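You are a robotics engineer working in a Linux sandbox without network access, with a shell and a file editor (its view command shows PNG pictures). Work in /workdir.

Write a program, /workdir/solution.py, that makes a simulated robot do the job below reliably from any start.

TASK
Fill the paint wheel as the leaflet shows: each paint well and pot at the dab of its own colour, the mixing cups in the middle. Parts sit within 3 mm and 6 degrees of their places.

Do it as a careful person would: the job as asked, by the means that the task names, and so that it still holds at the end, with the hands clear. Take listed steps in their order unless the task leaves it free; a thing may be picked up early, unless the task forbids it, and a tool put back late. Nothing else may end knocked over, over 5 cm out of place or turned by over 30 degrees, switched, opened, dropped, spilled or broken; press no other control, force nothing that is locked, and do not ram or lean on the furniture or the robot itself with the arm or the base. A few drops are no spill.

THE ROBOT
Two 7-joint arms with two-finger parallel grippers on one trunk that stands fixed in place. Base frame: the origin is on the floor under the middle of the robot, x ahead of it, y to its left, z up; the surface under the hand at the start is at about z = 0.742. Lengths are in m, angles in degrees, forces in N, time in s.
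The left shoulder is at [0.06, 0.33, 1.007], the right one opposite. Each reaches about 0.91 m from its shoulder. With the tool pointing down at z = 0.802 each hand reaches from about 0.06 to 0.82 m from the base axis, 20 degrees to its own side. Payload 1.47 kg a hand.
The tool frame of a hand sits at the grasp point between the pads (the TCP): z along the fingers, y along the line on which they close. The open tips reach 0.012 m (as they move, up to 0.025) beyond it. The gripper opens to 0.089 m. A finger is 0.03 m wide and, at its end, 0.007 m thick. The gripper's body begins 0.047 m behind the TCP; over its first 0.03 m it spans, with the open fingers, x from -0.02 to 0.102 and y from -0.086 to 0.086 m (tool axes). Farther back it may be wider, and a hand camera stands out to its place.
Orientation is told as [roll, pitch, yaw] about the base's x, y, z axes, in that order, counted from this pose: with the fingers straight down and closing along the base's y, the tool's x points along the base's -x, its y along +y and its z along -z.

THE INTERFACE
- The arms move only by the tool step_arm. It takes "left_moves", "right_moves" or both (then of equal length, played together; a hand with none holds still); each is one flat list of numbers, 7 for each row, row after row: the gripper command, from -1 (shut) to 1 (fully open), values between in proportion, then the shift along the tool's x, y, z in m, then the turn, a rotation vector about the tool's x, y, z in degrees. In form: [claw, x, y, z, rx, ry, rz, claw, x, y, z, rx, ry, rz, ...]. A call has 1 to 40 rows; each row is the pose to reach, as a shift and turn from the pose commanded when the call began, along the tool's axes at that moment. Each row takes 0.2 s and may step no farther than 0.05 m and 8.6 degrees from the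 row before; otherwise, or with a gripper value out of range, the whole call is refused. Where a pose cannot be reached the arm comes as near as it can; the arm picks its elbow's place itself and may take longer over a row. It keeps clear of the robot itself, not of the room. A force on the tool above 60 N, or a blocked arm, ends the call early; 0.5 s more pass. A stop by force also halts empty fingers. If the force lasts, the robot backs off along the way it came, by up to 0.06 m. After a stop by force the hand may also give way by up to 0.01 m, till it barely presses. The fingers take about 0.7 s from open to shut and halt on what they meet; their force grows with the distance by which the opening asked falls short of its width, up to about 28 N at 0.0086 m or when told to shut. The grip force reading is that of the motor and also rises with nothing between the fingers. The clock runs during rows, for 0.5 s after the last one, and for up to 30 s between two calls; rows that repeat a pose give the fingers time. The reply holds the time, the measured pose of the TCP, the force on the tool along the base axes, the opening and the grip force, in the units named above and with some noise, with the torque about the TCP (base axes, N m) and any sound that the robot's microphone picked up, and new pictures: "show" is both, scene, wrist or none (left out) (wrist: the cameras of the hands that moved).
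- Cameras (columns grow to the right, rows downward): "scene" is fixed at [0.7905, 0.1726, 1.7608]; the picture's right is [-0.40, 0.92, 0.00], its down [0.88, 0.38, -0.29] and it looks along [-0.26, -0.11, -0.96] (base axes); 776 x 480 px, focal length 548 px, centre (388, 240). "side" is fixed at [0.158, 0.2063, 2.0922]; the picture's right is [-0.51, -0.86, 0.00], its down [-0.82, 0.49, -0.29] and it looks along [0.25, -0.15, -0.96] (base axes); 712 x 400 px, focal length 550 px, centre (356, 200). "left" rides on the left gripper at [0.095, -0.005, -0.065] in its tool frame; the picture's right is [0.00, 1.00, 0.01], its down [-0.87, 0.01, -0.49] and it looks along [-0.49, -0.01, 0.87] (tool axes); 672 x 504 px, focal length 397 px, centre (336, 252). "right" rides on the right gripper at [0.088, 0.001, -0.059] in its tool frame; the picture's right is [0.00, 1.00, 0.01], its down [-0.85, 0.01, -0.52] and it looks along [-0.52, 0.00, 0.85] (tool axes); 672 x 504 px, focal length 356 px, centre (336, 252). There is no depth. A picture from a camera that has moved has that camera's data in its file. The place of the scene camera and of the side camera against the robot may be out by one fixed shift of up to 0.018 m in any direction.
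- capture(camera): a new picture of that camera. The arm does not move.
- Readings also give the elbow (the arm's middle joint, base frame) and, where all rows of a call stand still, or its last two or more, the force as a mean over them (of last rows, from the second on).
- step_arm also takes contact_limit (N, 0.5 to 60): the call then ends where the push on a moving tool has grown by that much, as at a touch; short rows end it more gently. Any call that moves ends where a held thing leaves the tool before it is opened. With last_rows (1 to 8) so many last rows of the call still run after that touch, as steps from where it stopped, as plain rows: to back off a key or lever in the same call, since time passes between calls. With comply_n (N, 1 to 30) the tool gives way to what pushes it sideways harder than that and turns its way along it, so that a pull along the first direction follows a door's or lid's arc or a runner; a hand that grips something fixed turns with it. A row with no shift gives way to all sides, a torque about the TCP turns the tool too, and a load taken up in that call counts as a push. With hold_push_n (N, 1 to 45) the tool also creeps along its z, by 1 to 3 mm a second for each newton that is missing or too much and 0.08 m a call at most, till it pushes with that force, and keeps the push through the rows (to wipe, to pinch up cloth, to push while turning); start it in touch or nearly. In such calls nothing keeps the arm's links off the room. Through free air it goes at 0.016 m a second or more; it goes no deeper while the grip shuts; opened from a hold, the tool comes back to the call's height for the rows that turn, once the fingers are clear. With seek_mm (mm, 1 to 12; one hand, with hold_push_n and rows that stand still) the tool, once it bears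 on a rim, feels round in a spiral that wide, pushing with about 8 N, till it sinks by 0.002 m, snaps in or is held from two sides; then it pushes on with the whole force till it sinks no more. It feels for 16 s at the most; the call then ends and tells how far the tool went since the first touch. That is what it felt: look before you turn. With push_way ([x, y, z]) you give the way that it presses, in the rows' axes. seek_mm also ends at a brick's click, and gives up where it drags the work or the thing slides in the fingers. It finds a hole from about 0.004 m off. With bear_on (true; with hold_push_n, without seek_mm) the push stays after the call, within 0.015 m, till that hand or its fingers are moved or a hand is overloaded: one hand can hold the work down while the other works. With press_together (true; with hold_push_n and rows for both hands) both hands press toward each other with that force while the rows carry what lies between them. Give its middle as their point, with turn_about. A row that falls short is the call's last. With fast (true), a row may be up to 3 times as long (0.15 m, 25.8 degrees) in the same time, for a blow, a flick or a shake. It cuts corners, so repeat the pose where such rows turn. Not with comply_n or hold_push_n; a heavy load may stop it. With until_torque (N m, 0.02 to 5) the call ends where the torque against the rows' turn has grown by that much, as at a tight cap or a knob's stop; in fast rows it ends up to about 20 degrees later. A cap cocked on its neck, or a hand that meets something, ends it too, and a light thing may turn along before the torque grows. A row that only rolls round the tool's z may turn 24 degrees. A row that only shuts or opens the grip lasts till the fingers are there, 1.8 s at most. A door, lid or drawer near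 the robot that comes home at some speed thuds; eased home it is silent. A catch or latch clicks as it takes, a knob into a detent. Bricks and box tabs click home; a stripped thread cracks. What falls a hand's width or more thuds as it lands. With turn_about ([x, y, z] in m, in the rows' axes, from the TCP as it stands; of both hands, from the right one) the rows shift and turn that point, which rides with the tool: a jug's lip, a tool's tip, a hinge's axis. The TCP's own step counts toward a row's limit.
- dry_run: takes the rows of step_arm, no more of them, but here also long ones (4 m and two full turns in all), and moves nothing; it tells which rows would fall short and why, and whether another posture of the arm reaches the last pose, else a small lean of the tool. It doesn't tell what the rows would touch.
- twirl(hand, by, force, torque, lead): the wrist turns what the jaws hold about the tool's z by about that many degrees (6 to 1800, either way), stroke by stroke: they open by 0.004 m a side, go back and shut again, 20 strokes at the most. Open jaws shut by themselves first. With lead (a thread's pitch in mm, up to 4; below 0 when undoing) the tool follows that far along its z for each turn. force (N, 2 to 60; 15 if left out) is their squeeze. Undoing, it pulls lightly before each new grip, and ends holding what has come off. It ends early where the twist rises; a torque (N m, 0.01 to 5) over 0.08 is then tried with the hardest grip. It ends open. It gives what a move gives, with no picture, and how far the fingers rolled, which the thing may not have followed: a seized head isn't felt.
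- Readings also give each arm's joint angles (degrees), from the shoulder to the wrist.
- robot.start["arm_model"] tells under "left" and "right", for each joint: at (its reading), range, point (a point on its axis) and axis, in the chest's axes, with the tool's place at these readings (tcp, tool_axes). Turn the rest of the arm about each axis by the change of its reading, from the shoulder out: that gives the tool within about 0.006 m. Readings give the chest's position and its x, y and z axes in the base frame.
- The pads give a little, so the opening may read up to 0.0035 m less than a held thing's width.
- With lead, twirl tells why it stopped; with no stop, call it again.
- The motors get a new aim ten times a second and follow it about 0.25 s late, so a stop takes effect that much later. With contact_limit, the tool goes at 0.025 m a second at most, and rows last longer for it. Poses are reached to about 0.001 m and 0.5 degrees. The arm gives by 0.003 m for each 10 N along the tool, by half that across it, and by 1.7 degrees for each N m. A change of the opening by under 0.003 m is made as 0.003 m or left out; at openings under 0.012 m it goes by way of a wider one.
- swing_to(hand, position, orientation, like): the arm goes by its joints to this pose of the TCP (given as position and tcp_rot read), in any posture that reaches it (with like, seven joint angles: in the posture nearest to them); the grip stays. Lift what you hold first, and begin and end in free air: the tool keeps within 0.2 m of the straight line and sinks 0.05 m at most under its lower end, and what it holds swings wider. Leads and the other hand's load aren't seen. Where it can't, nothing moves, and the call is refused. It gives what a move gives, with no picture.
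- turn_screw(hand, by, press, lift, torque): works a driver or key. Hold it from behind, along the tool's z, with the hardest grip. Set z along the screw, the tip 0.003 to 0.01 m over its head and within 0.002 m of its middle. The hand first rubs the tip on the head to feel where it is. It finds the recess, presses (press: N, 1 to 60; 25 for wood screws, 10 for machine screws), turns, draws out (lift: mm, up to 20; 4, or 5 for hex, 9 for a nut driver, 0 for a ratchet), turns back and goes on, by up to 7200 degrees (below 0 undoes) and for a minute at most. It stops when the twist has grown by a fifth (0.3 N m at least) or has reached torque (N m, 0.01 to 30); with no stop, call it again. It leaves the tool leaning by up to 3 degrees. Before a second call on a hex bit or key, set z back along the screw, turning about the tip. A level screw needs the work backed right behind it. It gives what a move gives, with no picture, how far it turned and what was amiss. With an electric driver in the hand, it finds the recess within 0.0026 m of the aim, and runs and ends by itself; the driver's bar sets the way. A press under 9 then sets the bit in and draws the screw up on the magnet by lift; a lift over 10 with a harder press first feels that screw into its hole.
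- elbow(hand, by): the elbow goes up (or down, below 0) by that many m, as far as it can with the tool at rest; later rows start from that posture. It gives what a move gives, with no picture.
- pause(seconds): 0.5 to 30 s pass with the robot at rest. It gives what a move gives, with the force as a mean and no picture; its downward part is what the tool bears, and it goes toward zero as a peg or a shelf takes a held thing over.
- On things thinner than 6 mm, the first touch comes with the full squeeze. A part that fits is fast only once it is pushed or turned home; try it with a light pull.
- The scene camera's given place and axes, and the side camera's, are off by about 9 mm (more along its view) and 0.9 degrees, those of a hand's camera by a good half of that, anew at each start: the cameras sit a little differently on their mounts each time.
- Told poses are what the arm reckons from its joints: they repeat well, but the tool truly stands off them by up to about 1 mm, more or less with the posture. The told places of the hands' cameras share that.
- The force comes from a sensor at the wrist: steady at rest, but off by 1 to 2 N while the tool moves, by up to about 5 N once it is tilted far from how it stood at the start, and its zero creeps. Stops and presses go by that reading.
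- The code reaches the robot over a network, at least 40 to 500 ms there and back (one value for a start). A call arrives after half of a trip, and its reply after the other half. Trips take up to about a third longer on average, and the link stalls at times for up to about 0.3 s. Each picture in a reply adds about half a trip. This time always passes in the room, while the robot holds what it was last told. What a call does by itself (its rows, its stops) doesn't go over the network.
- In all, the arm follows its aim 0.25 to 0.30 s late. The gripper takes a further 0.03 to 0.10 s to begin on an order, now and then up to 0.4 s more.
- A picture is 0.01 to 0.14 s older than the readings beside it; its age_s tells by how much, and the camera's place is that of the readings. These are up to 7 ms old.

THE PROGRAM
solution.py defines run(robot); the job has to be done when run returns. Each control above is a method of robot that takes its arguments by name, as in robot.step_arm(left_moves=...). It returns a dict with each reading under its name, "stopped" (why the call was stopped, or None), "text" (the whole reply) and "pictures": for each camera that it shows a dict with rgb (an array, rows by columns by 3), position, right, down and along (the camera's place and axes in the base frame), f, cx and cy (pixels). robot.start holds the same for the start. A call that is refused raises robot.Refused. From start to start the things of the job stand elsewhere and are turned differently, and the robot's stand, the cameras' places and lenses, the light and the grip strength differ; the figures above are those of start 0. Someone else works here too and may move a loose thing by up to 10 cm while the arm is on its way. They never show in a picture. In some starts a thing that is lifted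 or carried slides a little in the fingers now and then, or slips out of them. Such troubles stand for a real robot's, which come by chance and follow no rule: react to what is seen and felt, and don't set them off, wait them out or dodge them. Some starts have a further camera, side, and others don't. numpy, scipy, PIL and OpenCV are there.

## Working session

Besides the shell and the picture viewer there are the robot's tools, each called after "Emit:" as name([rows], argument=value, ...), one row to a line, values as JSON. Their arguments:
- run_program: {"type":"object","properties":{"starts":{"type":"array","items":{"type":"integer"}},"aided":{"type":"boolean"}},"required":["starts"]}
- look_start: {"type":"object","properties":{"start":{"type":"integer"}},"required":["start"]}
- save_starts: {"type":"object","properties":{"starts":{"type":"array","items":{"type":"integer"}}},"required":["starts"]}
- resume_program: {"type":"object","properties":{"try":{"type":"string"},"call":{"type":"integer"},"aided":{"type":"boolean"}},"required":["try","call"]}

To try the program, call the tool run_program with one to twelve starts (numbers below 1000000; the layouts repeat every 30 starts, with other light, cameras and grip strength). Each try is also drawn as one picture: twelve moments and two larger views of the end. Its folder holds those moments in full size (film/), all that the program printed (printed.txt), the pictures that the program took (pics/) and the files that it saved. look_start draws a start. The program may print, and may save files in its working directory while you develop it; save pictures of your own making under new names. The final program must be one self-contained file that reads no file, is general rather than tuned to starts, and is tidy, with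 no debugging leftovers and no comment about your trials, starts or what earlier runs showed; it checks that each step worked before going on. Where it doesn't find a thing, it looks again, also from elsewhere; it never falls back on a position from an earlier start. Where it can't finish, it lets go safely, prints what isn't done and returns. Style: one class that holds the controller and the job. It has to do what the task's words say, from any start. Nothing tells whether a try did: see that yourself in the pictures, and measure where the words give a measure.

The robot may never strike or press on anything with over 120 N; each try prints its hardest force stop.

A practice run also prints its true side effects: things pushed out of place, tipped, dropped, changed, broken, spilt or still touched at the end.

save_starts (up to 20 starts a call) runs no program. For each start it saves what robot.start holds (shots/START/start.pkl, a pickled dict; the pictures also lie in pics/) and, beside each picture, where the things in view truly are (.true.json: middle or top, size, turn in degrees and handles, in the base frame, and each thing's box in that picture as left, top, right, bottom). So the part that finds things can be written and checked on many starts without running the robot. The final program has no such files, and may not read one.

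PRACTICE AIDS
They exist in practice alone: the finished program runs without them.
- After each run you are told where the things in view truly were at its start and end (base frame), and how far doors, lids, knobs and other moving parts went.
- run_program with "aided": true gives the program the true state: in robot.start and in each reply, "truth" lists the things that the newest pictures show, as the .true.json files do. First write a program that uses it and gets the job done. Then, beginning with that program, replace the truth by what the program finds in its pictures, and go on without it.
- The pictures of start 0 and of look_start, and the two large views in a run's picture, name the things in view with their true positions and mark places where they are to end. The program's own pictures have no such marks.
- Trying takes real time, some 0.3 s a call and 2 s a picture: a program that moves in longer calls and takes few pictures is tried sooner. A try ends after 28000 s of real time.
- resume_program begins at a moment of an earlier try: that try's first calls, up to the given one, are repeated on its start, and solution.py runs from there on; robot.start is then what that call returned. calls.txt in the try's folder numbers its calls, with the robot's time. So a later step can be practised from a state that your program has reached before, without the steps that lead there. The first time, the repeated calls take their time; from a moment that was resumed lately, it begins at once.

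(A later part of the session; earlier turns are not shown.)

```bash
cd /workdir && cat src/40_arm.py src/50_motion.py src/60_grips.py
```

```text
    # ------------------------------------------------------------------ the arms' shape

    def tool(self, hand):
        """The measured place and axes of a hand's tool."""
        turned = Rotation.from_euler("xyz", self.reading[hand + "_tcp_rot"], degrees=True).as_matrix()
        return np.array(self.reading[hand + "_position"], float), turned * (-1, 1, -1)

    def leaning(self, poses):
        return self.turn(np.stack([poses[..., 4], -poses[..., 3], np.zeros_like(poses[..., 3])], -1))

    def tool_axes(self, poses):
        return self.leaning(poses) @ self.turn(poses[..., 5:] * UP) * (1, -1, -1)

    def pose_from(self, place, axes, heading):
        """The pose with this place and these tool axes, on the full turn nearest to the heading."""
        pose = np.r_[place, self.unit(axes[:2, 2]) * self.tilt(-axes), heading]
        pose[5] += self.wrap(self.bearing(self.leaning(pose).T @ axes[:, 0]) - heading)
        return pose

    def hand_pose(self, hand):
        """The measured pose; the last joint tells which full turn the heading is on."""
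        place, axes = self.tool(hand)
        twist = HANDS[hand] * self.reading[hand + "_joint angles"][6]
        return self.pose_from(place, axes, self.bearing(place - self.shoulder[hand]) + twist)

    @staticmethod
    def tip_length(opening):
        """How far the finger tips reach beyond the TCP."""
        return np.sqrt(0.055 ** 2 - (opening / 2 - 0.009) ** 2) - 0.0299

    def finger_boxes(self, hand):
        place, axes = self.tool(hand)
        opening = self.reading[hand + "_opening"]
        box = self.combinations((-0.0165, 0.0165), (opening / 2 - 0.0003, opening / 2 + 0.014),
                                (-0.04, self.tip_length(opening) + 0.002))
        return [place + box * (1, side, 1) @ axes.T for side in (-1, 1)]

    def finger_points(self, openings):
        """Points on the ends of both fingers, in tool axes, for each opening."""
        side, x, outer, back = self.combinations((-1, 1), np.array([-1, -0.6, -0.3, 0, 0.3, 0.6, 1]) * FINGER_HALF_WIDTH,
                                                 (0.2, 1), (0, 0.004, 0.009, 0.015, 0.022)).T
        thickness = FINGER_THICKNESS * np.where((back > 0.008) & (abs(x) < 0.01), 2, 1)
        openings = openings[:, None]
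        return np.stack([x + 0 * openings, side * (openings / 2 + outer * thickness),
                         self.tip_length(openings) - back], -1)

    def balls_with_camera(self, hand):
        place, axes = self.tool(hand)
        picture = self.robot.start["pictures"][hand]
        housing = np.array(picture["position"]) - 0.016 * np.array(picture["along"])
        return np.vstack([HAND_BALLS, np.r_[(housing - place) @ axes, 0.025]])

    def posture(self, hand, poses):
        """The arm at each pose with its elbow up, and the degrees that its joints have to spare."""
        axes = self.tool_axes(poses)
        along = axes[..., 2]
        flange = poses[:, :3] - HAND_LENGTH * along
        forearm = self.unit((flange - self.shoulder[hand]) * (1, 1, 0))
        for _ in range(4):
            offset = self.unit(forearm - (forearm * along).sum(1, keepdims=True) * along)
            wrist = flange - WRIST_OFFSET * offset
            span = np.linalg.norm(wrist - self.shoulder[hand], axis=1, keepdims=True)
            line = (wrist - self.shoulder[hand]) / span
            hinge = self.unit(np.cross(UP, line))
            ahead = np.clip((span ** 2 + UPPER_ARM ** 2 - FOREARM ** 2) / (2 * span), -UPPER_ARM, UPPER_ARM)
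            elbow = self.shoulder[hand] + ahead * line + np.sqrt(UPPER_ARM ** 2 - ahead ** 2) * np.cross(line, hinge)
            chord, bend = self.unit(wrist - elbow), np.radians(FOREARM_BEND)
            forearm = np.cos(bend) * chord + np.sin(bend) * np.cross(hinge, chord)
        outward = self.bearing(line)
        swing = self.wrap(self.bearing(np.einsum("nji,nj->ni", self.leaning(poses), offset)) - outward)
        twist = poses[:, 5] - outward - swing
        flex = np.degrees(np.arccos(np.clip((forearm * along).sum(1), -1, 1)))
        spare = np.min([166 - abs(twist), 100 - abs(swing), flex - 13,
                        (0.642 - span[:, 0]) * 1000, (span[:, 0] - 0.23) * 1000], 0)
        return Record(place=poses[:, :3], axes=axes, wrist=wrist, elbow=elbow, hinge=hinge,
                      forearm=forearm, twist=twist, spare=spare)

    def arm_balls(self, hand, arm):
        """Middles and radii of balls that hold the arm in each of the postures."""
        balls = self.hand_balls[hand]
        flange = arm.place - HAND_LENGTH * arm.axes[..., 2]
        knuckle = self.unit(np.cross(arm.forearm, arm.axes[..., 2]))
        outer = HANDS[hand] * arm.hinge
        links = [((flange + arm.wrist) / 2 + 0.01 * arm.axes[..., 2], 0.05),
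                 (arm.wrist + 0.03 * knuckle, 0.052), (arm.wrist - 0.03 * knuckle, 0.052),
                 (arm.wrist - 0.09 * arm.forearm, 0.07), (arm.wrist - 0.18 * arm.forearm, 0.06),
                 (arm.wrist - 0.27 * arm.forearm + 0.03 * outer, 0.075),
                 (arm.elbow, 0.065), (arm.elbow + 0.065 * outer, 0.062),
                 ((arm.elbow + self.shoulder[hand]) / 2, 0.07)]
        middles = np.concatenate([arm.place[:, None] + np.einsum("nij,kj->nki", arm.axes, balls[:, :3]),
                                  np.stack([middle for middle, _ in links], 1)], 1)
        return middles, np.r_[balls[:, 3], [radius for _, radius in links]]

    def chain(self, hand, joints):
        """The arm at these joint angles, in the form of posture, with its Jacobian."""
        model = self.arm_model[hand]
        turns = self.turn(self.unit(np.array(model["axis"])) * (joints - np.array(model["at"]))[:, None])
        rotation, shift, points, axes = np.eye(3), self.chest, [], []
        for point, axis, turn in zip(np.array(model["point"]), np.array(model["axis"]), turns):
            points.append(rotation @ point + shift)
            axes.append(rotation @ axis)
            shift, rotation = shift + rotation @ (point - turn @ point), rotation @ turn
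        points, axes, place = np.array(points), np.array(axes), rotation @ model["tcp"] + shift
        return Record(place=place[None], axes=(rotation @ np.array(model["tool_axes"]).T)[None],
                      wrist=points[4:5], elbow=points[3:4], hinge=axes[3:4],
                      forearm=axes[4:5] * np.sign(axes[4] @ (points[4] - points[3])),
                      jacobian=np.vstack([np.cross(axes, place - points).T, axes.T]))

    def present_balls(self, hand):
        middles, radii = self.arm_balls(hand, self.chain(hand, np.array(self.reading[hand + "_joint angles"])))
        return middles[0], radii

    # ------------------------------------------------------------------ moving

    @staticmethod
    def outside(first, second):
        """The distance from a corner, given the distances from its two faces."""
        return np.where((first > 0) & (second > 0), np.hypot(first, second), np.maximum(first, second))

    def room_gap(self, points):
        """How far points lie from the walls, the leaflet and the tall things on the table."""
        gaps = [points @ normal + distance for normal, distance in self.walls]
        if self.tall is not None:
            cells = np.moveaxis(points - np.r_[SPACE_LOW, self.table], -1, 0) / CELL
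            gaps.append(ndimage.map_coordinates(self.tall, cells, order=1, cval=1.0))
        if self.leaflet:
            behind, beside, above = np.moveaxis((points - self.leaflet[0]) @ self.leaflet[1], -1, 0)
            run, rise = self.toward(LEAFLET_SLOPE)[:2]
            wedge = np.maximum(above * run - behind * rise, above - LEAFLET_LENGTH * rise)
            gaps.append(self.outside(abs(beside) - LEAFLET_WIDTH / 2, wedge))
        return np.min(gaps + [np.ones(points.shape[:-1])], 0)

    def kit_gap(self, points, but):
        """How far points lie from the wheel and from all parts but one."""
        blocks = [(part.kind, part.pose, 0.0) for part in self.located() if part is not but]
        blocks += [(seat.kind, (self.on_wheel(seat.middle + WALL_HEIGHT * UP), self.seated_pose(seat)[1]),
                    PLAY + WALL_WIDTH) for seat in self.seats]
        local = (points - self.wheel[0]) @ self.wheel[1]
        gap = self.outside(abs(local[..., :2]).max(-1) - PLATE_HALF * self.scale, local[..., 2])
        flat = points.reshape(-1, 3)[:, :2]
        low, high = flat.min(0) - 0.04, flat.max(0) + 0.04
        for kind, (top, rotation), grow in blocks:
            if (low < top[:2]).all() and (top[:2] < high).all():
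                x, y, z = np.moveaxis((points - top) @ rotation, -1, 0)
                length, width = np.array(HALF[kind]) * self.scale + grow
                beside = self.outside(abs(x) - length, abs(y) - width) if kind == "well" else np.hypot(x, y) - length
                gap = np.minimum(gap, self.outside(beside, 3 * z if grow else z))
        return gap

    def freedom(self, hand, poses, gripping=False, alone=False):
        """The gap round the arm at each pose, and what it has to spare in joints and height."""
        arm = self.posture(hand, poses)
        middles, radii = self.arm_balls(hand, arm)
        other = self.other(hand)
        others = self.arm_balls(other, self.posture(other, self.rest_pose(other)[None]))[0][0] if alone else self.present_balls(other)[0]
        to_other = (cdist(middles.reshape(-1, 3), others) - radii).min(1).reshape(middles.shape[:2])
        raised = self.over_plate(middles, 0.02) if self.wheel else True
        floor = self.table + self.scale * (HEIGHT["cup"] + PLATE_HEIGHT * raised)
        headroom = (middles[..., 2] - radii - floor)[:, int(gripping):].min(1) - 0.003
        return Record(gap=(np.minimum(self.room_gap(middles), to_other - 0.02) - radii).min(1),
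                      spare=np.minimum(arm.spare, 1000 * headroom), twist=arm.twist)

    @staticmethod
    def other(hand):
        return "left" if hand == "right" else "right"

    @staticmethod
    def line(start, goal, stride=1.0):
        """The poses that follow start on the straight way to goal, one for each row."""
        count = int(np.linalg.norm((goal - start) / ROW) / stride) + 1
        return np.linspace(start, goal, count + 1)[1:]

    def route(self, hand, start, goal):
        """Poses along a short way that keeps clear of everything, or None."""
        ends = np.array([start, goal])
        at_ends = self.freedom(hand, ends)

        def free(poses, margin):
            away, room = cdist(poses / ROW, ends / ROW), self.freedom(hand, poses)
            return ((room.gap > np.minimum(margin, (at_ends.gap - 0.002 + 0.1 * margin * away).min(1)))
                    & (room.spare > np.minimum(0, (at_ends.spare - 2 + away).min(1))))

        for count, margin in ((0, 0.035), (150, 0.035), (400, 0.015)):
            nodes = start + self.random.uniform(-0.2, 1.2, (count, 1)).clip(0, 1) * (goal - start)
            nodes += self.random.uniform(0, 1, (count, 1)) * self.random.normal(
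                (-0.04, 0, 0.14, 0, 0, 0), (0.1, 0.1, 0.08, 14, 14, 35), (count, 6))
            nodes = np.vstack([ends, nodes[free(nodes, margin)]]) if count else ends
            lengths = cdist(nodes / ROW, nodes / ROW) + 1
            for _ in range(3 * count + 1):
                total, before = dijkstra(lengths, indices=0, return_predecessors=True)
                if np.isinf(total[1]):
                    break
                node, legs = 1, []
                while node and free(self.line(nodes[before[node]], nodes[node], 0.4), margin).all():
                    legs.insert(0, self.line(nodes[before[node]], nodes[node]))
                    node = before[node]
                if not node:
                    return np.vstack(legs)
                lengths[before[node], node] = lengths[node, before[node]] = 0
        return None

    def step(self, hand, poses, **options):
        """Leads the tool through the poses in one call; tells whether it got to the last one."""
        place, axes = self.tool(hand)
        rows = np.column_stack([np.full(len(poses), 2 * self.jaws[hand] / FULL_OPENING - 1),
                                (poses[:, :3] - place) @ axes,
                                Rotation.from_matrix(axes.T @ self.tool_axes(poses)).as_rotvec(degrees=True)])
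        self.reading = self.robot.step_arm(**{hand + "_moves": rows.ravel().tolist()}, **options)
        return not self.reading["stopped"] and np.linalg.norm(self.tool(hand)[0] - poses[-1, :3]) < 0.005

    def set_jaws(self, hand, opening):
        self.jaws[hand] = min(opening, FULL_OPENING)
        self.step(hand, np.array([self.hand_pose(hand)] * 2))

    def solve_joints(self, hand, joints, target, movable=1):
        """Joint angles near the given ones that put the tool where the target arm has it."""
        for _ in range(30):
            arm = self.chain(hand, joints)
            error = np.r_[target.place[0] - arm.place[0],
                          Rotation.from_matrix(target.axes[0] @ arm.axes[0].T).as_rotvec()]
            slopes = arm.jacobian * movable
            change = slopes.T @ np.linalg.solve(slopes @ slopes.T + 1e-4 * np.eye(6), error)
            joints = joints + np.degrees(change).clip(-8, 8)
        return joints

    def raise_elbow(self, hand):
        """Brings an elbow that has drifted aside back over the line from shoulder to wrist."""
        joints = np.array(self.reading[hand + "_joint angles"], float)
        now = self.chain(hand, joints)
        outward = -HANDS[hand] * self.bearing(now.wrist[0] - self.shoulder[hand])
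        goal = self.solve_joints(hand, np.r_[outward, joints[1], 0, joints[3:]], now, (1, 1, 0, 1, 1, 1, 1))
        if np.linalg.norm(self.chain(hand, goal).elbow - now.elbow) < 0.018 and abs(joints[2]) < 25:
            return
        for stage in np.linspace(joints, goal, int(abs(goal - joints).max() / 40) + 2)[1:]:
            stage = self.solve_joints(hand, stage, now).clip(-168, 168)
            balls = [self.arm_balls(hand, self.chain(hand, each)) for each in np.linspace(joints, stage, 7)]
            gaps = [np.minimum(self.room_gap(middles) - radii, middles[..., 2] - radii - self.table - 0.04).min()
                    for middles, radii in balls]
            if min(gaps) < min(gaps[0] - 0.012, 0.005):
                return
            orientation = Rotation.from_matrix(self.chain(hand, stage).axes[0] * (-1, 1, -1))
            with suppress(self.robot.Refused):
                self.reading = self.robot.swing_to(
                    hand=hand, position=self.reading[hand + "_position"],
                    orientation=orientation.as_euler("xyz", degrees=True).tolist(), like=stage.tolist())
            joints = np.array(self.reading[hand + "_joint angles"], float)

    def travel(self, hand, goal):
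        """Takes a hand to a pose by a free way and lets it settle; tells whether it got there."""
        poses = self.route(hand, self.hand_pose(hand), np.asarray(goal, float))
        if poses is None:
            return False
        for stretch in np.array_split(poses, len(poses) // 14 + 1):
            if not self.step(hand, np.vstack([stretch, stretch[-1:]])):
                return False
            self.raise_elbow(hand)
        return True

    def rest_pose(self, hand):
        heading = np.clip(self.hand_pose(hand)[5], -30, 30)
        return np.array([0.42, 0.32 * HANDS[hand], self.table + SURVEY_HEIGHT + 0.02, 0, 0, heading])

    def park(self, hand):
        rest = self.rest_pose(hand)
        return np.linalg.norm((self.hand_pose(hand) - rest) / ROW) < 0.3 or self.travel(hand, rest)

    # ------------------------------------------------------------------ choosing grips

    def grip_site(self, hand, part, pose, ways=GRIP_WAYS):
        """The hand poses that hold a part at this pose, by heading and way, and what each costs."""
        headings = np.arange(0, 360, 90.0 if part.kind == "well" else 15.0)
        turn, way = self.combinations(headings, np.arange(len(ways))).T
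        lean, shift, depth = ways[way.astype(int)].T
        heading = turn + self.bearing(pose[1][:, 0])
        width = 2 * self.scale * np.where(turn % 180, *HALF[part.kind])
        poses = np.column_stack([np.zeros((len(turn), 3)), self.toward(heading)[:, :2] * lean[:, None], heading])
        axes = self.tool_axes(poses)
        aside = -0.01 * np.clip(lean / 25, -1, 1)
        sunk = (depth * (HEIGHT[part.kind] - WALL_HEIGHT) * self.scale
                - (FINGER_HALF_WIDTH - abs(aside)) * abs(np.sin(np.radians(lean))))
        poses[:, :3] = (pose[0] + shift[:, None] * self.toward(heading) - sunk[:, None] * UP
                        - aside[:, None] * axes[..., 0] - self.tip_length(width)[:, None] * axes[..., 2])
        poses[:, 5] -= 360 * np.round(self.posture(hand, poses).twist / 360)
        low, high = (self.freedom(hand, poses + up * LIFT, gripping=True, alone=True) for up in (0, HOVER))
        gap, spare = np.minimum(low.gap, high.gap), np.minimum(low.spare, high.spare)
        possible = (gap > 0.003) & (spare > 3) & ((shift == 0) | (part.kind == "well"))
        room = np.zeros(len(poses))
        if possible.any():
            fingers = self.finger_points(width[possible] + 0.003) @ axes[possible].transpose(0, 2, 1)
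            room[possible] = self.kit_gap(poses[possible, None, :3] + fingers, part).min(1)
        cost = (4 * np.maximum(1 - room / 0.005, 0) ** 2 + 4 * np.maximum(1 - gap / 0.04, 0) ** 2
                + 2 * np.maximum(1 - spare / 15, 0) ** 2 + 0.3 * (low.twist / 160) ** 2
                + 0.5 * (lean / 25) ** 2 + 0.2 * (shift / 0.004) ** 2 + 2 * (1 - depth))
        cost[room < 0.0002] = np.inf
        shape = len(headings), len(ways)
        return Record(poses=poses.reshape(shape + (6,)), cost=cost.reshape(shape), room=room.reshape(shape),
                      width=width[::len(ways)])

    @staticmethod
    def best_move(starts, ends, target):
        """The cheapest grip of either hand that suits both sites of a move."""
        moves = []
        for hand in HANDS:
            start, end = starts[hand], ends[hand]
            cost = np.where((start.width[:, None] == end.width)[..., None], start.cost[:, None] + end.cost, np.inf)
            first, last, way = np.unravel_index(cost.argmin(), cost.shape)
            moves.append(Record(hand=hand, cost=cost.min(), target=target, width=start.width[first],
                                take=start.poses[first, way], take_room=start.room[first, way],
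                                leave=end.poses[last, way], leave_room=end.room[last, way]))
        return min(moves, key=lambda move: move.cost)

    def free_spots(self, part, count):
        """Poses on clear table near the wheel where a part can be set down."""
        spots = self.sheet((0.36, -0.3), (0.7, 0.31), self.table, 0.02).reshape(-1, 3)
        clear = np.min([self.kit_gap(spots, part), self.room_gap(spots) - 0.07,
                        spots @ self.front[0] + self.front[1] - 0.03], 0)
        spots = spots[clear > min(0.045, clear.max() - 0.004)] + HEIGHT[part.kind] * self.scale * UP
        return [(spot, self.turn(self.random.uniform(0, 180) * UP)) for spot in self.random.choice(spots, count)]

    def plan_move(self, part, seat):
        """How to take a part to its seat, or else to a spot from which a new grip gets it there."""
        def sites(pose):
            return {hand: self.grip_site(hand, part, pose) for hand in HANDS}

        starts, ends = sites(part.pose), sites(self.seated_pose(seat))
        best = self.best_move(starts, ends, self.seated_pose(seat))
        best.seat, total = seat, best.cost
        least = sum(min(site.cost.min() for site in each.values()) for each in (starts, ends))
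        if total > least + REGRIP_COST + 1:
            for spot in self.free_spots(part, 40):
                between = sites(spot)
                first, second = self.best_move(starts, between, spot), self.best_move(between, ends, None)
                if first.cost + second.cost + REGRIP_COST < total:
                    best, total, first.seat = first, first.cost + second.cost + REGRIP_COST, None
        best.cost = total
        return best
```

```bash
cd /workdir && cat src/70_job.py; cat dev/debug.py dev/build.sh dev/ed.py dev/load.py
```

```text
    # ------------------------------------------------------------------ taking stock

    def survey_views(self, hand):
        """Views of a hand's side of the table, taken from above everything on it."""
        self.park(self.other(hand))
        self.jaws[hand] = FULL_OPENING
        for x, y, lean, heading in SURVEY:
            if self.travel(hand, (x, HANDS[hand] * y, self.table + SURVEY_HEIGHT, lean, 0, HANDS[hand] * heading)):
                yield self.look(hand)

    def wheel_views(self, hand, stations):
        """Close views of the wheel, by height, lean and twist of the hand."""
        self.park(self.other(hand))
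        self.jaws[hand] = FULL_OPENING
        outward = self.unit((self.wheel[0] - self.shoulder[hand]) * (1, 1, 0))
        for height, lean, twist in stations:
            if self.travel(hand, np.r_[self.wheel[0] - 0.06 * outward + height * UP, lean * outward[:2],
                                       self.bearing(outward) + HANDS[hand] * twist]):
                yield self.look(hand)

    def take_stock(self):
        """Measures the wheel, the cameras, the parts and what stands round them."""
        views = [self.new_view(hand, self.robot.start["pictures"][hand]) for hand in HANDS]
        for hand in HANDS:
            self.raise_elbow(hand)
            pose = self.hand_pose(hand)
            self.step(hand, self.line(pose, pose + max(self.table + SURVEY_HEIGHT - pose[2], 0) * LIFT))
        for hand in HANDS:
            views += self.survey_views(hand)
            self.park(hand)
        overviews = [self.look(camera) for camera in self.fixed_cameras]
        if not self.spot_wheel(overviews) and not self.spot_wheel(views):
            return False
        sightings = [each for each in map(self.sight_wheel, overviews + views) if each]
        if not sightings:
            return False
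        self.calibrate(sightings)
        for view in views + overviews:
            self.set_mount(view, self.mount[view.camera])
        self.find_leaflet(views + overviews)
        self.update_parts(views)
        for view in overviews:
            self.align_camera(view)
        if len(self.located()) < len(self.parts):
            self.update_parts(views + overviews)
        masks = [self.unexplained(view) for view in views + overviews]
        self.find_table_bounds(views + overviews, masks)
        self.find_tall_things(views + overviews, masks)
        for hand in HANDS:
            close = self.wheel_views(hand, ((0.14, 12, -90), (0.14, 22, 0), (0.11, 12, 90)))
            sightings += [each for each in map(self.sight_wheel, close) if each]
        self.calibrate(sightings)
        return True

    def seated(self):
        return [part for part in self.parts if part.seat]

    def follow_wheel(self, view, hidden=()):
        """The wheel's pose as this view shows it; the known pose follows it along the table."""
        mask = view.clear.copy()
        for hull in hidden:
            self.blot(view, mask, hull)
        model, slack = self.wheel_model(self.seated()), (0.002, 0.002, 0.0005, 0.1, 0.1, 1)
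        fit = self.fit([view], model, self.wheel, slack, (0.002, 0.0012, 0.0008), [mask])
        if fit.quality < 0.4:
            match = self.match_dabs(view, self.wheel[0], 0.13,
                                    self.bearing(self.wheel[1][:, 0]) + np.arange(-45, 45.1, 1.5), [self.scale])
            fit = self.fit([view], model, match.pose, slack, (0.005, 0.003, 0.002, 0.0008), [mask])
        if fit.quality < 0.4 or fit.agreeing < 30:
            return None
        self.wheel = np.r_[fit.pose[0][:2], self.wheel[0][2]], self.turn(self.bearing(fit.pose[1][:, 0]) * UP)
        for part in self.seated():
            part.pose = self.seated_pose(part.seat)
        return fit

    def sits_in(self, view, seat):
        """Whether the view shows a part lying flat in this seat."""
        pose = self.seated_pose(seat)
        fit = self.fit([view], self.rim_model(seat.kind), pose, (0.002, 0.002, 0.002, 4, 4, 3), (0.002, 0.001, 0.0008))
        return fit.quality > 0.55 and np.linalg.norm(fit.pose[0] - pose[0]) < 0.0025 and self.tilt(fit.pose[1]) < 4

    # ------------------------------------------------------------------ moving a part

    def take(self, part, seat):
        """Picks a part up for its next move and returns that move, or None."""
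        move = self.plan_move(part, seat)
        hand, before = move.hand, part.pose
        if np.isinf(move.cost) or not self.park(self.other(hand)):
            return None
        self.jaws[hand] = move.width + 0.004 + np.clip(move.take_room, 0.002, 0.012)
        if not self.travel(hand, move.take + HOVER * LIFT):
            return None
        seen = self.update_parts([self.look(hand)], before[0][:2] - 0.13, before[0][:2] + 0.13)
        if all(each is not part for each in seen):
            part.pose = None
            return None
        shift = part.pose[0] - before[0]
        turn = self.wrap(self.bearing(part.pose[1][:, 0]) - self.bearing(before[1][:, 0]), 180) * (part.kind == "well")
        if np.linalg.norm(shift) > 0.006 or abs(turn) > 6:
            return None
        grip = move.take + np.r_[shift, 0, 0, turn]
        self.step(hand, self.line(self.hand_pose(hand), grip + 0.025 * LIFT))
        if self.step(hand, self.line(self.hand_pose(hand), grip, 0.1), contact_limit=5):
            self.set_jaws(hand, move.width - SQUEEZE)
        place, axes = self.tool(hand)
        move.hold = (part.pose[0] - place) @ axes * (1, 0, 1), axes.T @ part.pose[1]
        if not self.holds(move):
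            self.set_jaws(hand, move.width + 0.008)
        self.rise(hand)
        if self.jaws[hand] < move.width and not self.holds(move):
            self.look_for_dropped(hand, part)
        return move if self.holds(move) else None

    def look_for_dropped(self, hand, part):
        part.pose, pose = None, self.hand_pose(hand)
        self.jaws[hand] = FULL_OPENING
        outward = self.unit((pose[:3] - self.shoulder[hand]) * (1, 1, 0))
        for twist in (0, 100, -100):
            self.travel(hand, np.r_[pose[:2] - 0.04 * outward[:2], self.table + 0.15, 14 * outward[:2],
                                    self.bearing(outward) + twist])
            self.update_parts([self.look(hand)], pose[:2] - 0.15, pose[:2] + 0.15)

    def holds(self, move):
        return self.jaws[move.hand] < move.width and -0.005 < self.reading[move.hand + "_opening"] - move.width < 0.003

    def rise(self, hand):
        pose = self.hand_pose(hand)
        self.step(hand, pose + np.outer((0.004, 0.011, 0.022, 0.042, HOVER, HOVER), LIFT))

    def held_pose(self, view, part, move):
        """Where the view shows the part in the fingers, in which it may have slid."""
        place, axes = self.tool(move.hand)

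        def fit_from(x, z, pitch, slack, reaches):
            pose = place + axes @ (move.hold[0] + (x, 0, z)), axes @ self.turn((0, pitch, 0)) @ move.hold[1]
            return self.fit([view], self.edge_model(part.kind, pose, view.place), pose, slack, reaches,
                            [np.ones_like(view.clear)])

        fit = fit_from(0, 0, 0, (0.0003, 0.0003, 0.0001, 0.1, 0.1, 0.1), (0.0012, 0.0008))
        if fit.quality < 0.7:
            guesses = self.combinations((-0.004, 0, 0.004), (0, 0.004), (-24, -12, 0, 12, 24))
            slid = max((fit_from(*guess, (0.001, 0.001, 0.001, 2, 2, 0.5), (0.003, 0.0015, 0.0008))
                        for guess in guesses), key=lambda each: each.quality)
            fit = slid if slid.quality > max(fit.quality + 0.15, 0.5) else fit
        move.hold = (fit.pose[0] - place) @ axes, axes.T @ fit.pose[1]
        return fit.pose

    def aim(self, hand, kind, held, target):
        """The hand pose that brings a held part from its present pose to the target."""
        place, axes = self.tool(hand)
        correction = self.turn(self.unit(np.cross(held[1][:, 2], UP)) * self.tilt(held[1]))
        if kind == "well":
            yaw = self.bearing(target[1][:, 0]) - self.bearing(correction @ held[1][:, 0])
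            correction = self.turn(self.wrap(yaw, 180) * UP) @ correction
        return self.pose_from(target[0] + correction @ (place - held[0]), correction @ axes, self.hand_pose(hand)[5])

    def put(self, part, move):
        """Sets the held part down at the move's target and looks whether it sits there."""
        hand, goal = move.hand, move.leave
        part.pose = None
        for attempt in range(3):
            if not self.travel(hand, goal + HOVER * LIFT) or not self.holds(move):
                break
            view = self.look(hand)
            held = self.held_pose(view, part, move)
            self.follow_wheel(view, [self.hull(part.kind, held, 0.002)])
            goal = self.aim(hand, part.kind, held, self.seated_pose(move.seat) if move.seat else move.target)
            self.step(hand, self.line(self.hand_pose(hand), goal + 0.02 * LIFT, 0.6))
            self.step(hand, goal + np.outer(np.r_[0.016, 0.012, 0.0095:-0.0021:-0.0015], LIFT), contact_limit=9)
            if self.tool(hand)[0][2] - goal[2] < 0.003 or attempt == 2:
                break
            self.rise(hand)
        if not self.holds(move):
            return self.look_for_dropped(hand, part)
        self.set_jaws(hand, move.width + 0.003 + np.clip(move.leave_room, 0.001, 0.006))
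        self.rise(hand)
        view = self.look(hand)
        self.follow_wheel(view)
        if move.seat and self.sits_in(view, move.seat):
            part.seat, part.pose = move.seat, self.seated_pose(move.seat)
        else:
            self.update_parts([view], goal[:2] - 0.13, goal[:2] + 0.13)

    def search(self, part):
        """Looks for a part that isn't where it was, from one place after another."""
        for hand in HANDS:
            self.park(hand)
        self.update_parts([self.look(camera) for camera in self.fixed_cameras])
        for hand in HANDS:
            views = self.survey_views(hand)
            while not part.pose and (view := next(views, None)):
                self.update_parts([view])

    # ------------------------------------------------------------------ the job

    def fill(self, seat):
        for _ in range(5):
            if any(part.seat is seat for part in self.parts):
                return
            loose = [part for part in self.parts if part.name == seat.name and not part.seat]
            if not any(part.pose for part in loose):
                self.search(loose[0])
            loose = [part for part in loose if part.pose]
            if not loose:
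                return
            part = min(loose, key=lambda part: self.plan_move(part, seat).cost) if len(loose) > 1 else loose[0]
            move = self.take(part, seat)
            if move:
                self.put(part, move)

    def run(self):
        if not self.take_stock():
            print("Not done: the paint wheel wasn't found.")
            return
        for name in sum(LEAFLET_STEPS, ()):
            seats = [seat for seat in self.seats if seat.name == name]
            for seat in sorted(seats, key=lambda seat: -self.seated_pose(seat)[0][0]):
                self.fill(seat)
        for hand in HANDS:
            self.park(hand)
        missing = [f"{part.name} {part.kind}" for part in self.parts if not part.seat]
        print("Not done: " + ", ".join(missing) + "." if missing else "The paint wheel is filled.")


def run(robot):
    PaintWheelJob(robot).run()


# ---- development appendix
import pickle, time, traceback
class Dev(PaintWheelJob):
    def __init__(s, robot):
        s.f=open('log.txt','w'); s.fits=[]; s.shots=[]; s.reading=robot.start; s.events=[]; np.set_printoptions(suppress=True,precision=3,linewidth=220)
        super().__init__(robot)
        if NO_SIDE and int(abs(robot.start['left_position'][0])*1e4)%2: s.fixed_cameras=['scene']; s.ev('noside')
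    def log(s,*a): print('%.0f'%s.reading['time'],*a,file=s.f,flush=True)
    def ev(s,t): s.events.append('%.0f:%s'%(s.reading['time'],t)); s.log('!!',t)
    def state(s): return pickle.dumps({k:v for k,v in vars(s).items() if k in('mount','cast','table','scale','wheel','leaflet','front','walls','parts','seats','jaws','fixed_cameras')})
    def look(s,camera):
        o=s.robot.capture(camera=camera); p=dict(o['pictures'][camera]); v=s.new_view(camera,p)
        p['rgb']=cv2.imencode('.png',np.asarray(p['rgb']))[1]
        s.shots.append(dict(cam=camera,pic=p,last={k:x for k,x in s.reading.items() if k not in('pictures','arm_model')},state=s.state(),truth=o.get('truth'),tag=traceback.extract_stack()[-2].name))
        s.log('  look',len(s.shots)-1,camera); return v
    def step(s,hand,poses,**k):
        ok=super().step(hand,poses,**k); r=s.reading
        if k or not ok: s.log('  step',hand,k,'err',((s.tool(hand)[0]-poses[-1,:3])*1000).round(1),'F',r[hand+'_ft_force'],r[hand+'_opening'],(r['stopped'] or '')[:60])
        if 'left the tool' in (r['stopped'] or ''): s.ev('SLIP'); s.log(r['stopped'][:20],len(poses),s.tool(hand)[0])
        elif not ok and not k: s.ev('SHORT'); s.log(poses[-1],r['text'])
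        return ok
    def set_jaws(s,hand,o): super().set_jaws(hand,o); s.log('  jaws %.4f'%o,s.reading[hand+'_opening'],s.reading[hand+'_finger_force'],s.reading[hand+'_ft_force'])
    def route(s,hand,a,b):
        t=time.process_time(); r=super().route(hand,a,b); t=time.process_time()-t
        if r is None: s.ev('noroute'); s.log(hand,a,b,vars(s.freedom(hand,np.array([a,b]))))
        elif t>.5: s.log('  route',len(r),'%.1fs'%t)
        return r
    def plan_move(s,part,seat):
        t=time.process_time(); m=super().plan_move(part,seat)
        s.log('plan',part.name,m.hand,'cost %.1f'%m.cost,'seat' if m.seat else 'STAGE',m.take,m.leave,'w %.4f room %.4f %.4f'%(m.width,m.take_room,m.leave_room),'%.1fs'%(time.process_time()-t))
        if np.isinf(m.cost): s.ev('noplan '+part.name)
        return m
    def take(s,part,seat):
        m=super().take(part,seat)
        if not m: s.ev('notake '+part.name)
        elif not m.seat: s.ev('stage '+part.name)
        return m
    def put(s,part,m):
        super().put(part,m)
        if m.seat and not part.seat: s.ev('NOTSEATED '+part.name)
    def search(s,part,*a): s.ev('search '+part.name); return super().search(part,*a)
    def fit(s,*a,**k): s.lastfit=super().fit(*a,**k); s.fits.append(s.lastfit); return s.lastfit
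    def held_pose(s,view,part,m):
        s.fits=[]; h=m.hold; s.shots[-1]['held']=pickle.dumps((part,m)); r=super().held_pose(view,part,m); f=s.lastfit
        d=(m.hold[0]-h[0])*1000; a=Rotation.from_matrix(m.hold[1]@h[1].T).as_rotvec(degrees=True)
        s.log('  held q%.2f'%s.fits[0].quality,'best %.2f'%max(x.quality for x in s.fits),d.round(1),a.round(1))
        if r is None: s.ev('noheld '+part.name)
        elif np.linalg.norm(d)>2.2 or np.linalg.norm(a)>4: s.ev('slid %s %.0fmm %.0fdeg'%(part.name,np.linalg.norm(d),np.linalg.norm(a)))
        return r
    def follow_wheel(s,view,*a):
        w=s.wheel; r=super().follow_wheel(view,*a); f=s.lastfit
        s.log('  wheel q%.2f n%d'%(f.quality,f.agreeing),((f.pose[0]-w[0])*1000).round(1),Rotation.from_matrix(f.pose[1]@w[1].T).as_rotvec(degrees=True).round(2))
        if not r: s.ev('nowheel')
        elif np.linalg.norm(s.wheel[0]-w[0])>.003: s.ev('wheelmoved')
        return r
    def sits_in(s,view,seat):
        r=super().sits_in(view,seat); f=s.lastfit
        s.log('  sits',seat.name,r,'q%.2f'%f.quality,((f.pose[0]-s.seated_pose(seat)[0])*1000).round(1),'%.1f'%s.tilt(f.pose[1])); return r
    def take_stock(s):
        r=super().take_stock()
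        s.log('stock',s.wheel[0],s.bearing(s.wheel[1][:,0]),s.table,s.scale,len(s.located()),s.walls,s.leaflet[0])
        if len(s.located())<19: s.ev('located %d'%len(s.located()))
        return r

def run(robot):
    j=Dev(robot)
    try: j.run()
    finally:
        print('; '.join(j.events)[:700], 'cpu %.0f'%time.process_time())
        pickle.dump({'shots':j.shots,'start':robot.start,'tall':None if j.tall is None else j.tall.astype(np.float16),'state':j.state()},open('data.pkl','wb'))
NO_SIDE=False
#!/bin/sh
cd /workdir && cat src/*.py dev/debug.py > solution.py && python3 -c "import solution" && wc -l src/*.py | tail -1
import glob
def sub(a,b,n=1):
    hits=[f for f in glob.glob('/workdir/src/*.py')+['/workdir/dev/debug.py'] if a in open(f).read()]
    assert len(hits)==1,(hits,a); s=open(hits[0]).read(); assert s.count(a)==n,(s.count(a),a); open(hits[0],'w').write(s.replace(a,b))
def method(name,text):
    """replace a whole method (with its decorator)"""
    import re
    for f in glob.glob('/workdir/src/*.py'):
        s=open(f).read(); m=re.search(r'(    @staticmethod\n)?    def %s\(.*?\n\n(?=    def |    @|    # --|\ndef |\Z)'%name,s,re.S)
        if m: open(f,'w').write(s[:m.start()]+(text.strip('\n')+'\n\n' if text else '')+s[m.end():]); return
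    raise KeyError(name)
import sys,glob,pickle,types,time; sys.path.insert(0,'/workdir/dev')
import numpy as np,cv2
from geo import truth; from mont import mont
open('/workdir/dev/core.py','w').write(''.join(open(f).read() for f in sorted(glob.glob('/workdir/src/*.py'))))
from core import *
np.set_printoptions(suppress=True,linewidth=200,precision=3)
def job_for(start): return PaintWheelJob(types.SimpleNamespace(start=start))
def shots(run):
    D=pickle.load(open(f'/workdir/runs/{run}/data.pkl','rb')); return D,job_for(D['start'])
def view(j,s): j.reading=s['last']; return j.new_view(s['cam'],s['pic'])
def cal(run):
    d,V=pickle.load(open(f'/workdir/runs/{run}/cal.pkl','rb')); j=job_for(d['robot'].start); vars(j).update(d); return j,V
def run_(name):
    d=sorted(glob.glob(f'/workdir/runs/{name}' if 'start' in str(name) else f'/workdir/runs/*_start{name}'))[-1]
    D=pickle.load(open(d+'/data.pkl','rb')); D['dir']=d; return D
def at(D,i,final=False):
    s=D['shots'][i]; j=job_for(D['start']); vars(j).update(pickle.loads(s['state']))
    if final: vars(j).update({k:v for k,v in pickle.loads(D['shots'][final]['state']).items()})
    if D['tall'] is not None and j.front: j.tall=D['tall'].astype(float)
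    j.reading=s['last']; return j,j.new_view(s['cam'],dict(s['pic'],rgb=cv2.imdecode(s['pic']['rgb'],-1)))
def pic(D,i): 
    im=cv2.imdecode(D['shots'][i]['pic']['rgb'],-1)[...,::-1].copy(); cv2.putText(im,str(i),(5,25),0,.9,(0,255,255),2); return im
def crop(j,v,P,size=130,z=3,marks=()):
    c=j.project(v,P); M=np.float32([[z,0,z*(size/2-c[0])],[0,z,z*(size/2-c[1])]])
    im=cv2.warpAffine(v.rgb[...,::-1].astype(np.uint8),M,(int(size*z),int(size*z)),flags=cv2.INTER_CUBIC)
    for Q,col in marks:
        for p in j.project(v,Q.reshape(-1,3)): cv2.circle(im,tuple(((p-c+size/2)*z).round().astype(int).tolist()),1,col,-1)
    return im
def rim(j,kind,pose): return pose[0]+j.rim_model(kind)[:2]@pose[1].T
import re
def looks_before(D,pat):
    out=[];last=None
    for l in open(D['dir']+'/log.txt'):
        m=re.search(r'look (\d+)',l)
        if m: last=int(m.group(1))
        if re.search(pat,l) and last not in out: out.append(last)
    return out
def held(D,i):
    j,v=at(D,i);p,m=pickle.loads(D['shots'][i]['held']);pl,ax=j.tool(m.hand);return j,v,p,m,(pl+ax@m.hold[0],ax@m.hold[1])
def edges(j,v,k,pose): return pose[0]+j.edge_model(k,pose,v.place)[0]@pose[1].T
```

```bash
cd /workdir && ls runs/011_start6 runs/011_start6/film && grep -n "noplan\|plan " runs/011_start6/log.txt | cut -c1-220 | head -40; cat dev/mont.py dev/geo.py | head -60; nproc
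```

```text
runs/011_start6:
calls.txt
data.pkl
film
film.png
log.txt
pics
printed.txt
solution.py

runs/011_start6/film:
00_0s.png
01_25s.png
02_64s.png
03_94s.png
04_140s.png
05_176s.png
06_246s.png
07_307s.png
08_426s.png
09_530s.png
10_691s.png
11_765s.png
20:117 plan scarlet left cost 0.7 seat [ 0.711  0.14   0.764  0.    -0.    -6.813] [  0.628   0.054   0.776   0.     -0.    -16.623] w 0.0396 room 0.0259 0.0065 0.0s
26:136 plan scarlet left cost 0.7 seat [ 0.71   0.14   0.764  0.    -0.    -6.898] [  0.628   0.054   0.776   0.     -0.    -16.623] w 0.0396 room 0.0254 0.0065 0.0s
29:138 plan scarlet left cost 0.7 seat [ 0.641  0.137  0.764  0.    -0.    -9.807] [  0.628   0.054   0.776   0.     -0.    -16.623] w 0.0396 room 0.0068 0.0065 0.0s
49:176 plan orange right cost 0.7 seat [ 0.44  -0.209  0.764  0.     0.    42.582] [ 0.581  0.056  0.776  0.     0.    13.383] w 0.0396 room 0.0050 0.0065 0.0s
65:212 plan ochre left cost 1.2 seat [ 0.774  0.115  0.767 13.604  3.306 13.658] [   0.541    0.033    0.779  -10.177   -9.614 -136.629] w 0.0396 room 0.0244 0.0065 0.1s
77:248 plan lemon yellow right cost 0.9 seat [  0.766  -0.368   0.765   6.694  -2.047 -17.001] [ 0.517 -0.006  0.777  2.002  6.708 73.383] w 0.0396 room 0.1131 0.0043 0.1s
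89:286 plan turquoise left cost 1.1 seat [  0.696   0.281   0.767   1.246 -13.944 -84.895] [  0.663  -0.096   0.779   9.609 -10.181 -46.655] w 0.0297 room 0.0102 0.0061 0.0s
101:316 plan ultramarine left cost inf seat [  0.827   0.035   0.768 -12.368  -6.56   27.941] [  0.684  -0.056   0.779 -13.418   3.995 -16.578] w 0.0297 room 0.0000 0.0000 0.0s
102:316 !! noplan ultramarine
104:316 plan ultramarine left cost inf seat [  0.827   0.035   0.768 -12.368  -6.56   27.941] [  0.684  -0.056   0.779 -13.418   3.995 -16.578] w 0.0297 room 0.0000 0.0000 0.0s
105:316 !! noplan ultramarine
107:316 plan ultramarine left cost inf seat [  0.827   0.035   0.768 -12.368  -6.56   27.941] [  0.684  -0.056   0.779 -13.418   3.995 -16.578] w 0.0297 room 0.0000 0.0000 0.0s
108:316 !! noplan ultramarine
110:316 plan ultramarine left cost inf seat [  0.827   0.035   0.768 -12.368  -6.56   27.941] [  0.684  -0.056   0.779 -13.418   3.995 -16.578] w 0.0297 room 0.0000 0.0000 0.0s
111:316 !! noplan ultramarine
113:316 plan ultramarine left cost inf seat [  0.827   0.035   0.768 -12.368  -6.56   27.941] [  0.684  -0.056   0.779 -13.418   3.995 -16.578] w 0.0297 room 0.0000 0.0000 0.0s
114:316 !! noplan ultramarine
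116:316 plan violet right cost 1.1 seat [  0.787  -0.156   0.767  13.694  -2.909 -11.994] [  0.688  -0.011   0.779  -3.25   13.618 103.422] w 0.0396 room 0.0660 0.0065 0.0s
132:362 plan rose right cost 1.0 seat [ 0.492 -0.245  0.766 -6.011 -3.588 30.833] [  0.667   0.03    0.777   4.808  -5.087 133.383] w 0.0396 room 0.0256 0.0043 0.0s
144:392 plan lamp black left cost 0.7 seat [  0.618   0.265   0.764   0.     -0.    -54.358] [  0.516  -0.053   0.776   0.     -0.    -76.623] w 0.0396 room 0.0183 0.0065 0.1s
164:441 plan pale grey left cost 0.7 seat [ 0.669  0.231  0.764  0.     0.    64.805] [  0.537  -0.092   0.776   0.     -0.    -46.604] w 0.0396 room 0.0247 0.0065 0.0s
176:477 plan umber left cost 2.8 seat [ 0.84   0.207  0.769 24.881 12.844 27.303] [   0.576   -0.117    0.781   -7.984  -26.838 -106.568] w 0.0297 room 0.1372 0.0042 0.0s
188:512 plan sap green left cost 0.9 seat [ 0.744  0.237  0.766  6.989 -0.389 -3.189] [ 0.622 -0.118  0.777  6.811  1.615 13.336] w 0.0396 room 0.1283 0.0043 0.0s
200:542 plan sand right cost 1.5 seat [  0.606  -0.326   0.768  10.496 -18.189 -60.014] [ 0.73   0.039  0.781 18.456 10.018 28.494] w 0.0337 room 0.0098 0.0078 0.1s
213:583 plan crimson right cost 0.7 seat [ 0.556 -0.244  0.765  0.     0.    14.966] [ 0.674 -0.161  0.777  0.     0.    13.763] w 0.0337 room 0.0510 0.0078 0.1s
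226:607 plan mint green right cost 1.6 seat [ 0.789 -0.259  0.768 14.     0.003  0.011] [  0.472  -0.102   0.78   11.958  -7.281 -31.338] w 0.0337 room 0.0918 0.0079 0.1s
239:630 plan sky blue right cost 0.7 seat [  0.635  -0.214   0.765   0.     -0.    -15.042] [ 0.533  0.098  0.777  0.     0.    43.179] w 0.0337 room 0.0061 0.0078 0.1s
256:665 plan mixing right cost 1.3 seat [  0.544  -0.457   0.766  -4.955   4.944 -44.935] [ 0.625 -0.011  0.778 -6.161 -3.324 28.348] w 0.0436 room 0.0190 0.0100 0.2s
257:665 plan mixing right cost 0.8 seat [ 0.569 -0.383  0.766 -7.    -0.006  0.05 ] [ 0.625 -0.011  0.778 -6.161 -3.324 28.348] w 0.0436 room 0.0179 0.0100 0.2s
258:665 plan mixing left cost 0.7 seat [  0.536   0.212   0.765   0.     -0.    -15.017] [ 0.625 -0.011  0.776  0.     0.    13.348] w 0.0436 room 0.0438 0.0061 0.2s
259:665 plan mixing left cost 0.7 seat [  0.536   0.212   0.765   0.     -0.    -15.017] [ 0.625 -0.011  0.776  0.     0.    13.348] w 0.0436 room 0.0438 0.0061 0.2s
272:695 plan mixing right cost 1.3 seat [  0.544  -0.457   0.766  -4.955   4.944 -44.935] [ 0.609 -0.061  0.778 -3.665 -5.964 58.431] w 0.0436 room 0.0190 0.0047 0.2s
273:695 plan mixing right cost 0.8 seat [ 0.569 -0.383  0.766 -7.    -0.006  0.05 ] [ 0.609 -0.061  0.778 -3.665 -5.964 58.431] w 0.0436 room 0.0179 0.0047 0.2s
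274:695 plan mixing right cost 0.8 seat [ 0.569 -0.383  0.766 -7.    -0.006  0.05 ] [ 0.609 -0.061  0.778 -3.665 -5.964 58.431] w 0.0436 room 0.0179 0.0047 0.2s
287:726 plan mixing right cost 1.4 seat [  0.543  -0.456   0.766  -4.951   4.948 -44.984] [  0.573  -0.023   0.778  -6.71    1.993 -16.545] w 0.0436 room 0.2522 0.0100 0.2s
import sys,cv2,numpy as np
def mont(files,out,cols,scale=1.0):
    ims=[cv2.imread(f) if isinstance(f,str) else f for f in files]
    ims=[cv2.resize(i,None,fx=scale,fy=scale,interpolation=cv2.INTER_AREA if scale<1 else cv2.INTER_CUBIC) for i in ims]
    h=max(i.shape[0] for i in ims);w=max(i.shape[1] for i in ims)
    rows=(len(ims)+cols-1)//cols
    M=np.zeros((rows*h,cols*w,3),np.uint8)
    for k,i in enumerate(ims):
        M[k//cols*h:k//cols*h+i.shape[0],k%cols*w:k%cols*w+i.shape[1]]=i
    cv2.imwrite(out,M)
if __name__=='__main__':
    mont(sys.argv[4:],sys.argv[1],int(sys.argv[2]),float(sys.argv[3]))
import numpy as np,cv2,pickle,json,glob
def cam(p):
    R=np.stack([p['right'],p['down'],p['along']],1); u,_,v=np.linalg.svd(R)
    return dict(R=u@v,p=np.array(p['position']),f=p['f'],c=np.array([p['cx']-.5,p['cy']-.5]),rgb=p['rgb'])
def proj(c,P):
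    q=(P-c['p'])@c['R']; return q[...,:2]/np.maximum(q[...,2:],1e-3)*c['f']+c['c']
def plane(c,o,ex,ey,w,h,res):
    j,i=np.meshgrid(np.arange(w),np.arange(h))
    P=np.array(o)+((j-w/2)*res)[...,None]*np.array(ex)+((i-h/2)*res)[...,None]*np.array(ey)
    uv=proj(c,P).astype(np.float32)
    return cv2.remap(c['rgb'],uv[...,0],uv[...,1],cv2.INTER_CUBIC)
def grid(im,step,res):
    im=im[...,::-1].copy(); h,w=im.shape[:2]; o=im.copy()
    for k in range(-40,41):
        x=int(round(w/2+k*step/res)); y=int(round(h/2+k*step/res))
        cv2.line(o,(x,0),(x,h),(0,0,255) if k else (0,255,0),1);cv2.line(o,(0,y),(w,y),(0,0,255) if k else (0,255,0),1)
    im=cv2.addWeighted(im,.7,o,.3,0)
    for k in range(-40,41):
        x=int(round(w/2+k*step/res)); y=int(round(h/2+k*step/res))
        cv2.putText(im,str(round(k*step*1000)),(x,12),0,.35,(0,255,255));cv2.putText(im,str(round(k*step*1000)),(0,y),0,.35,(0,255,255))
    return im
def truth(s):
    T={}
    for f in glob.glob(f'/workdir/shots/{s%30}/pics/*.true.json'):
        for t in json.load(open(f))['things']: T[t['name']]=t
    return T
2
```

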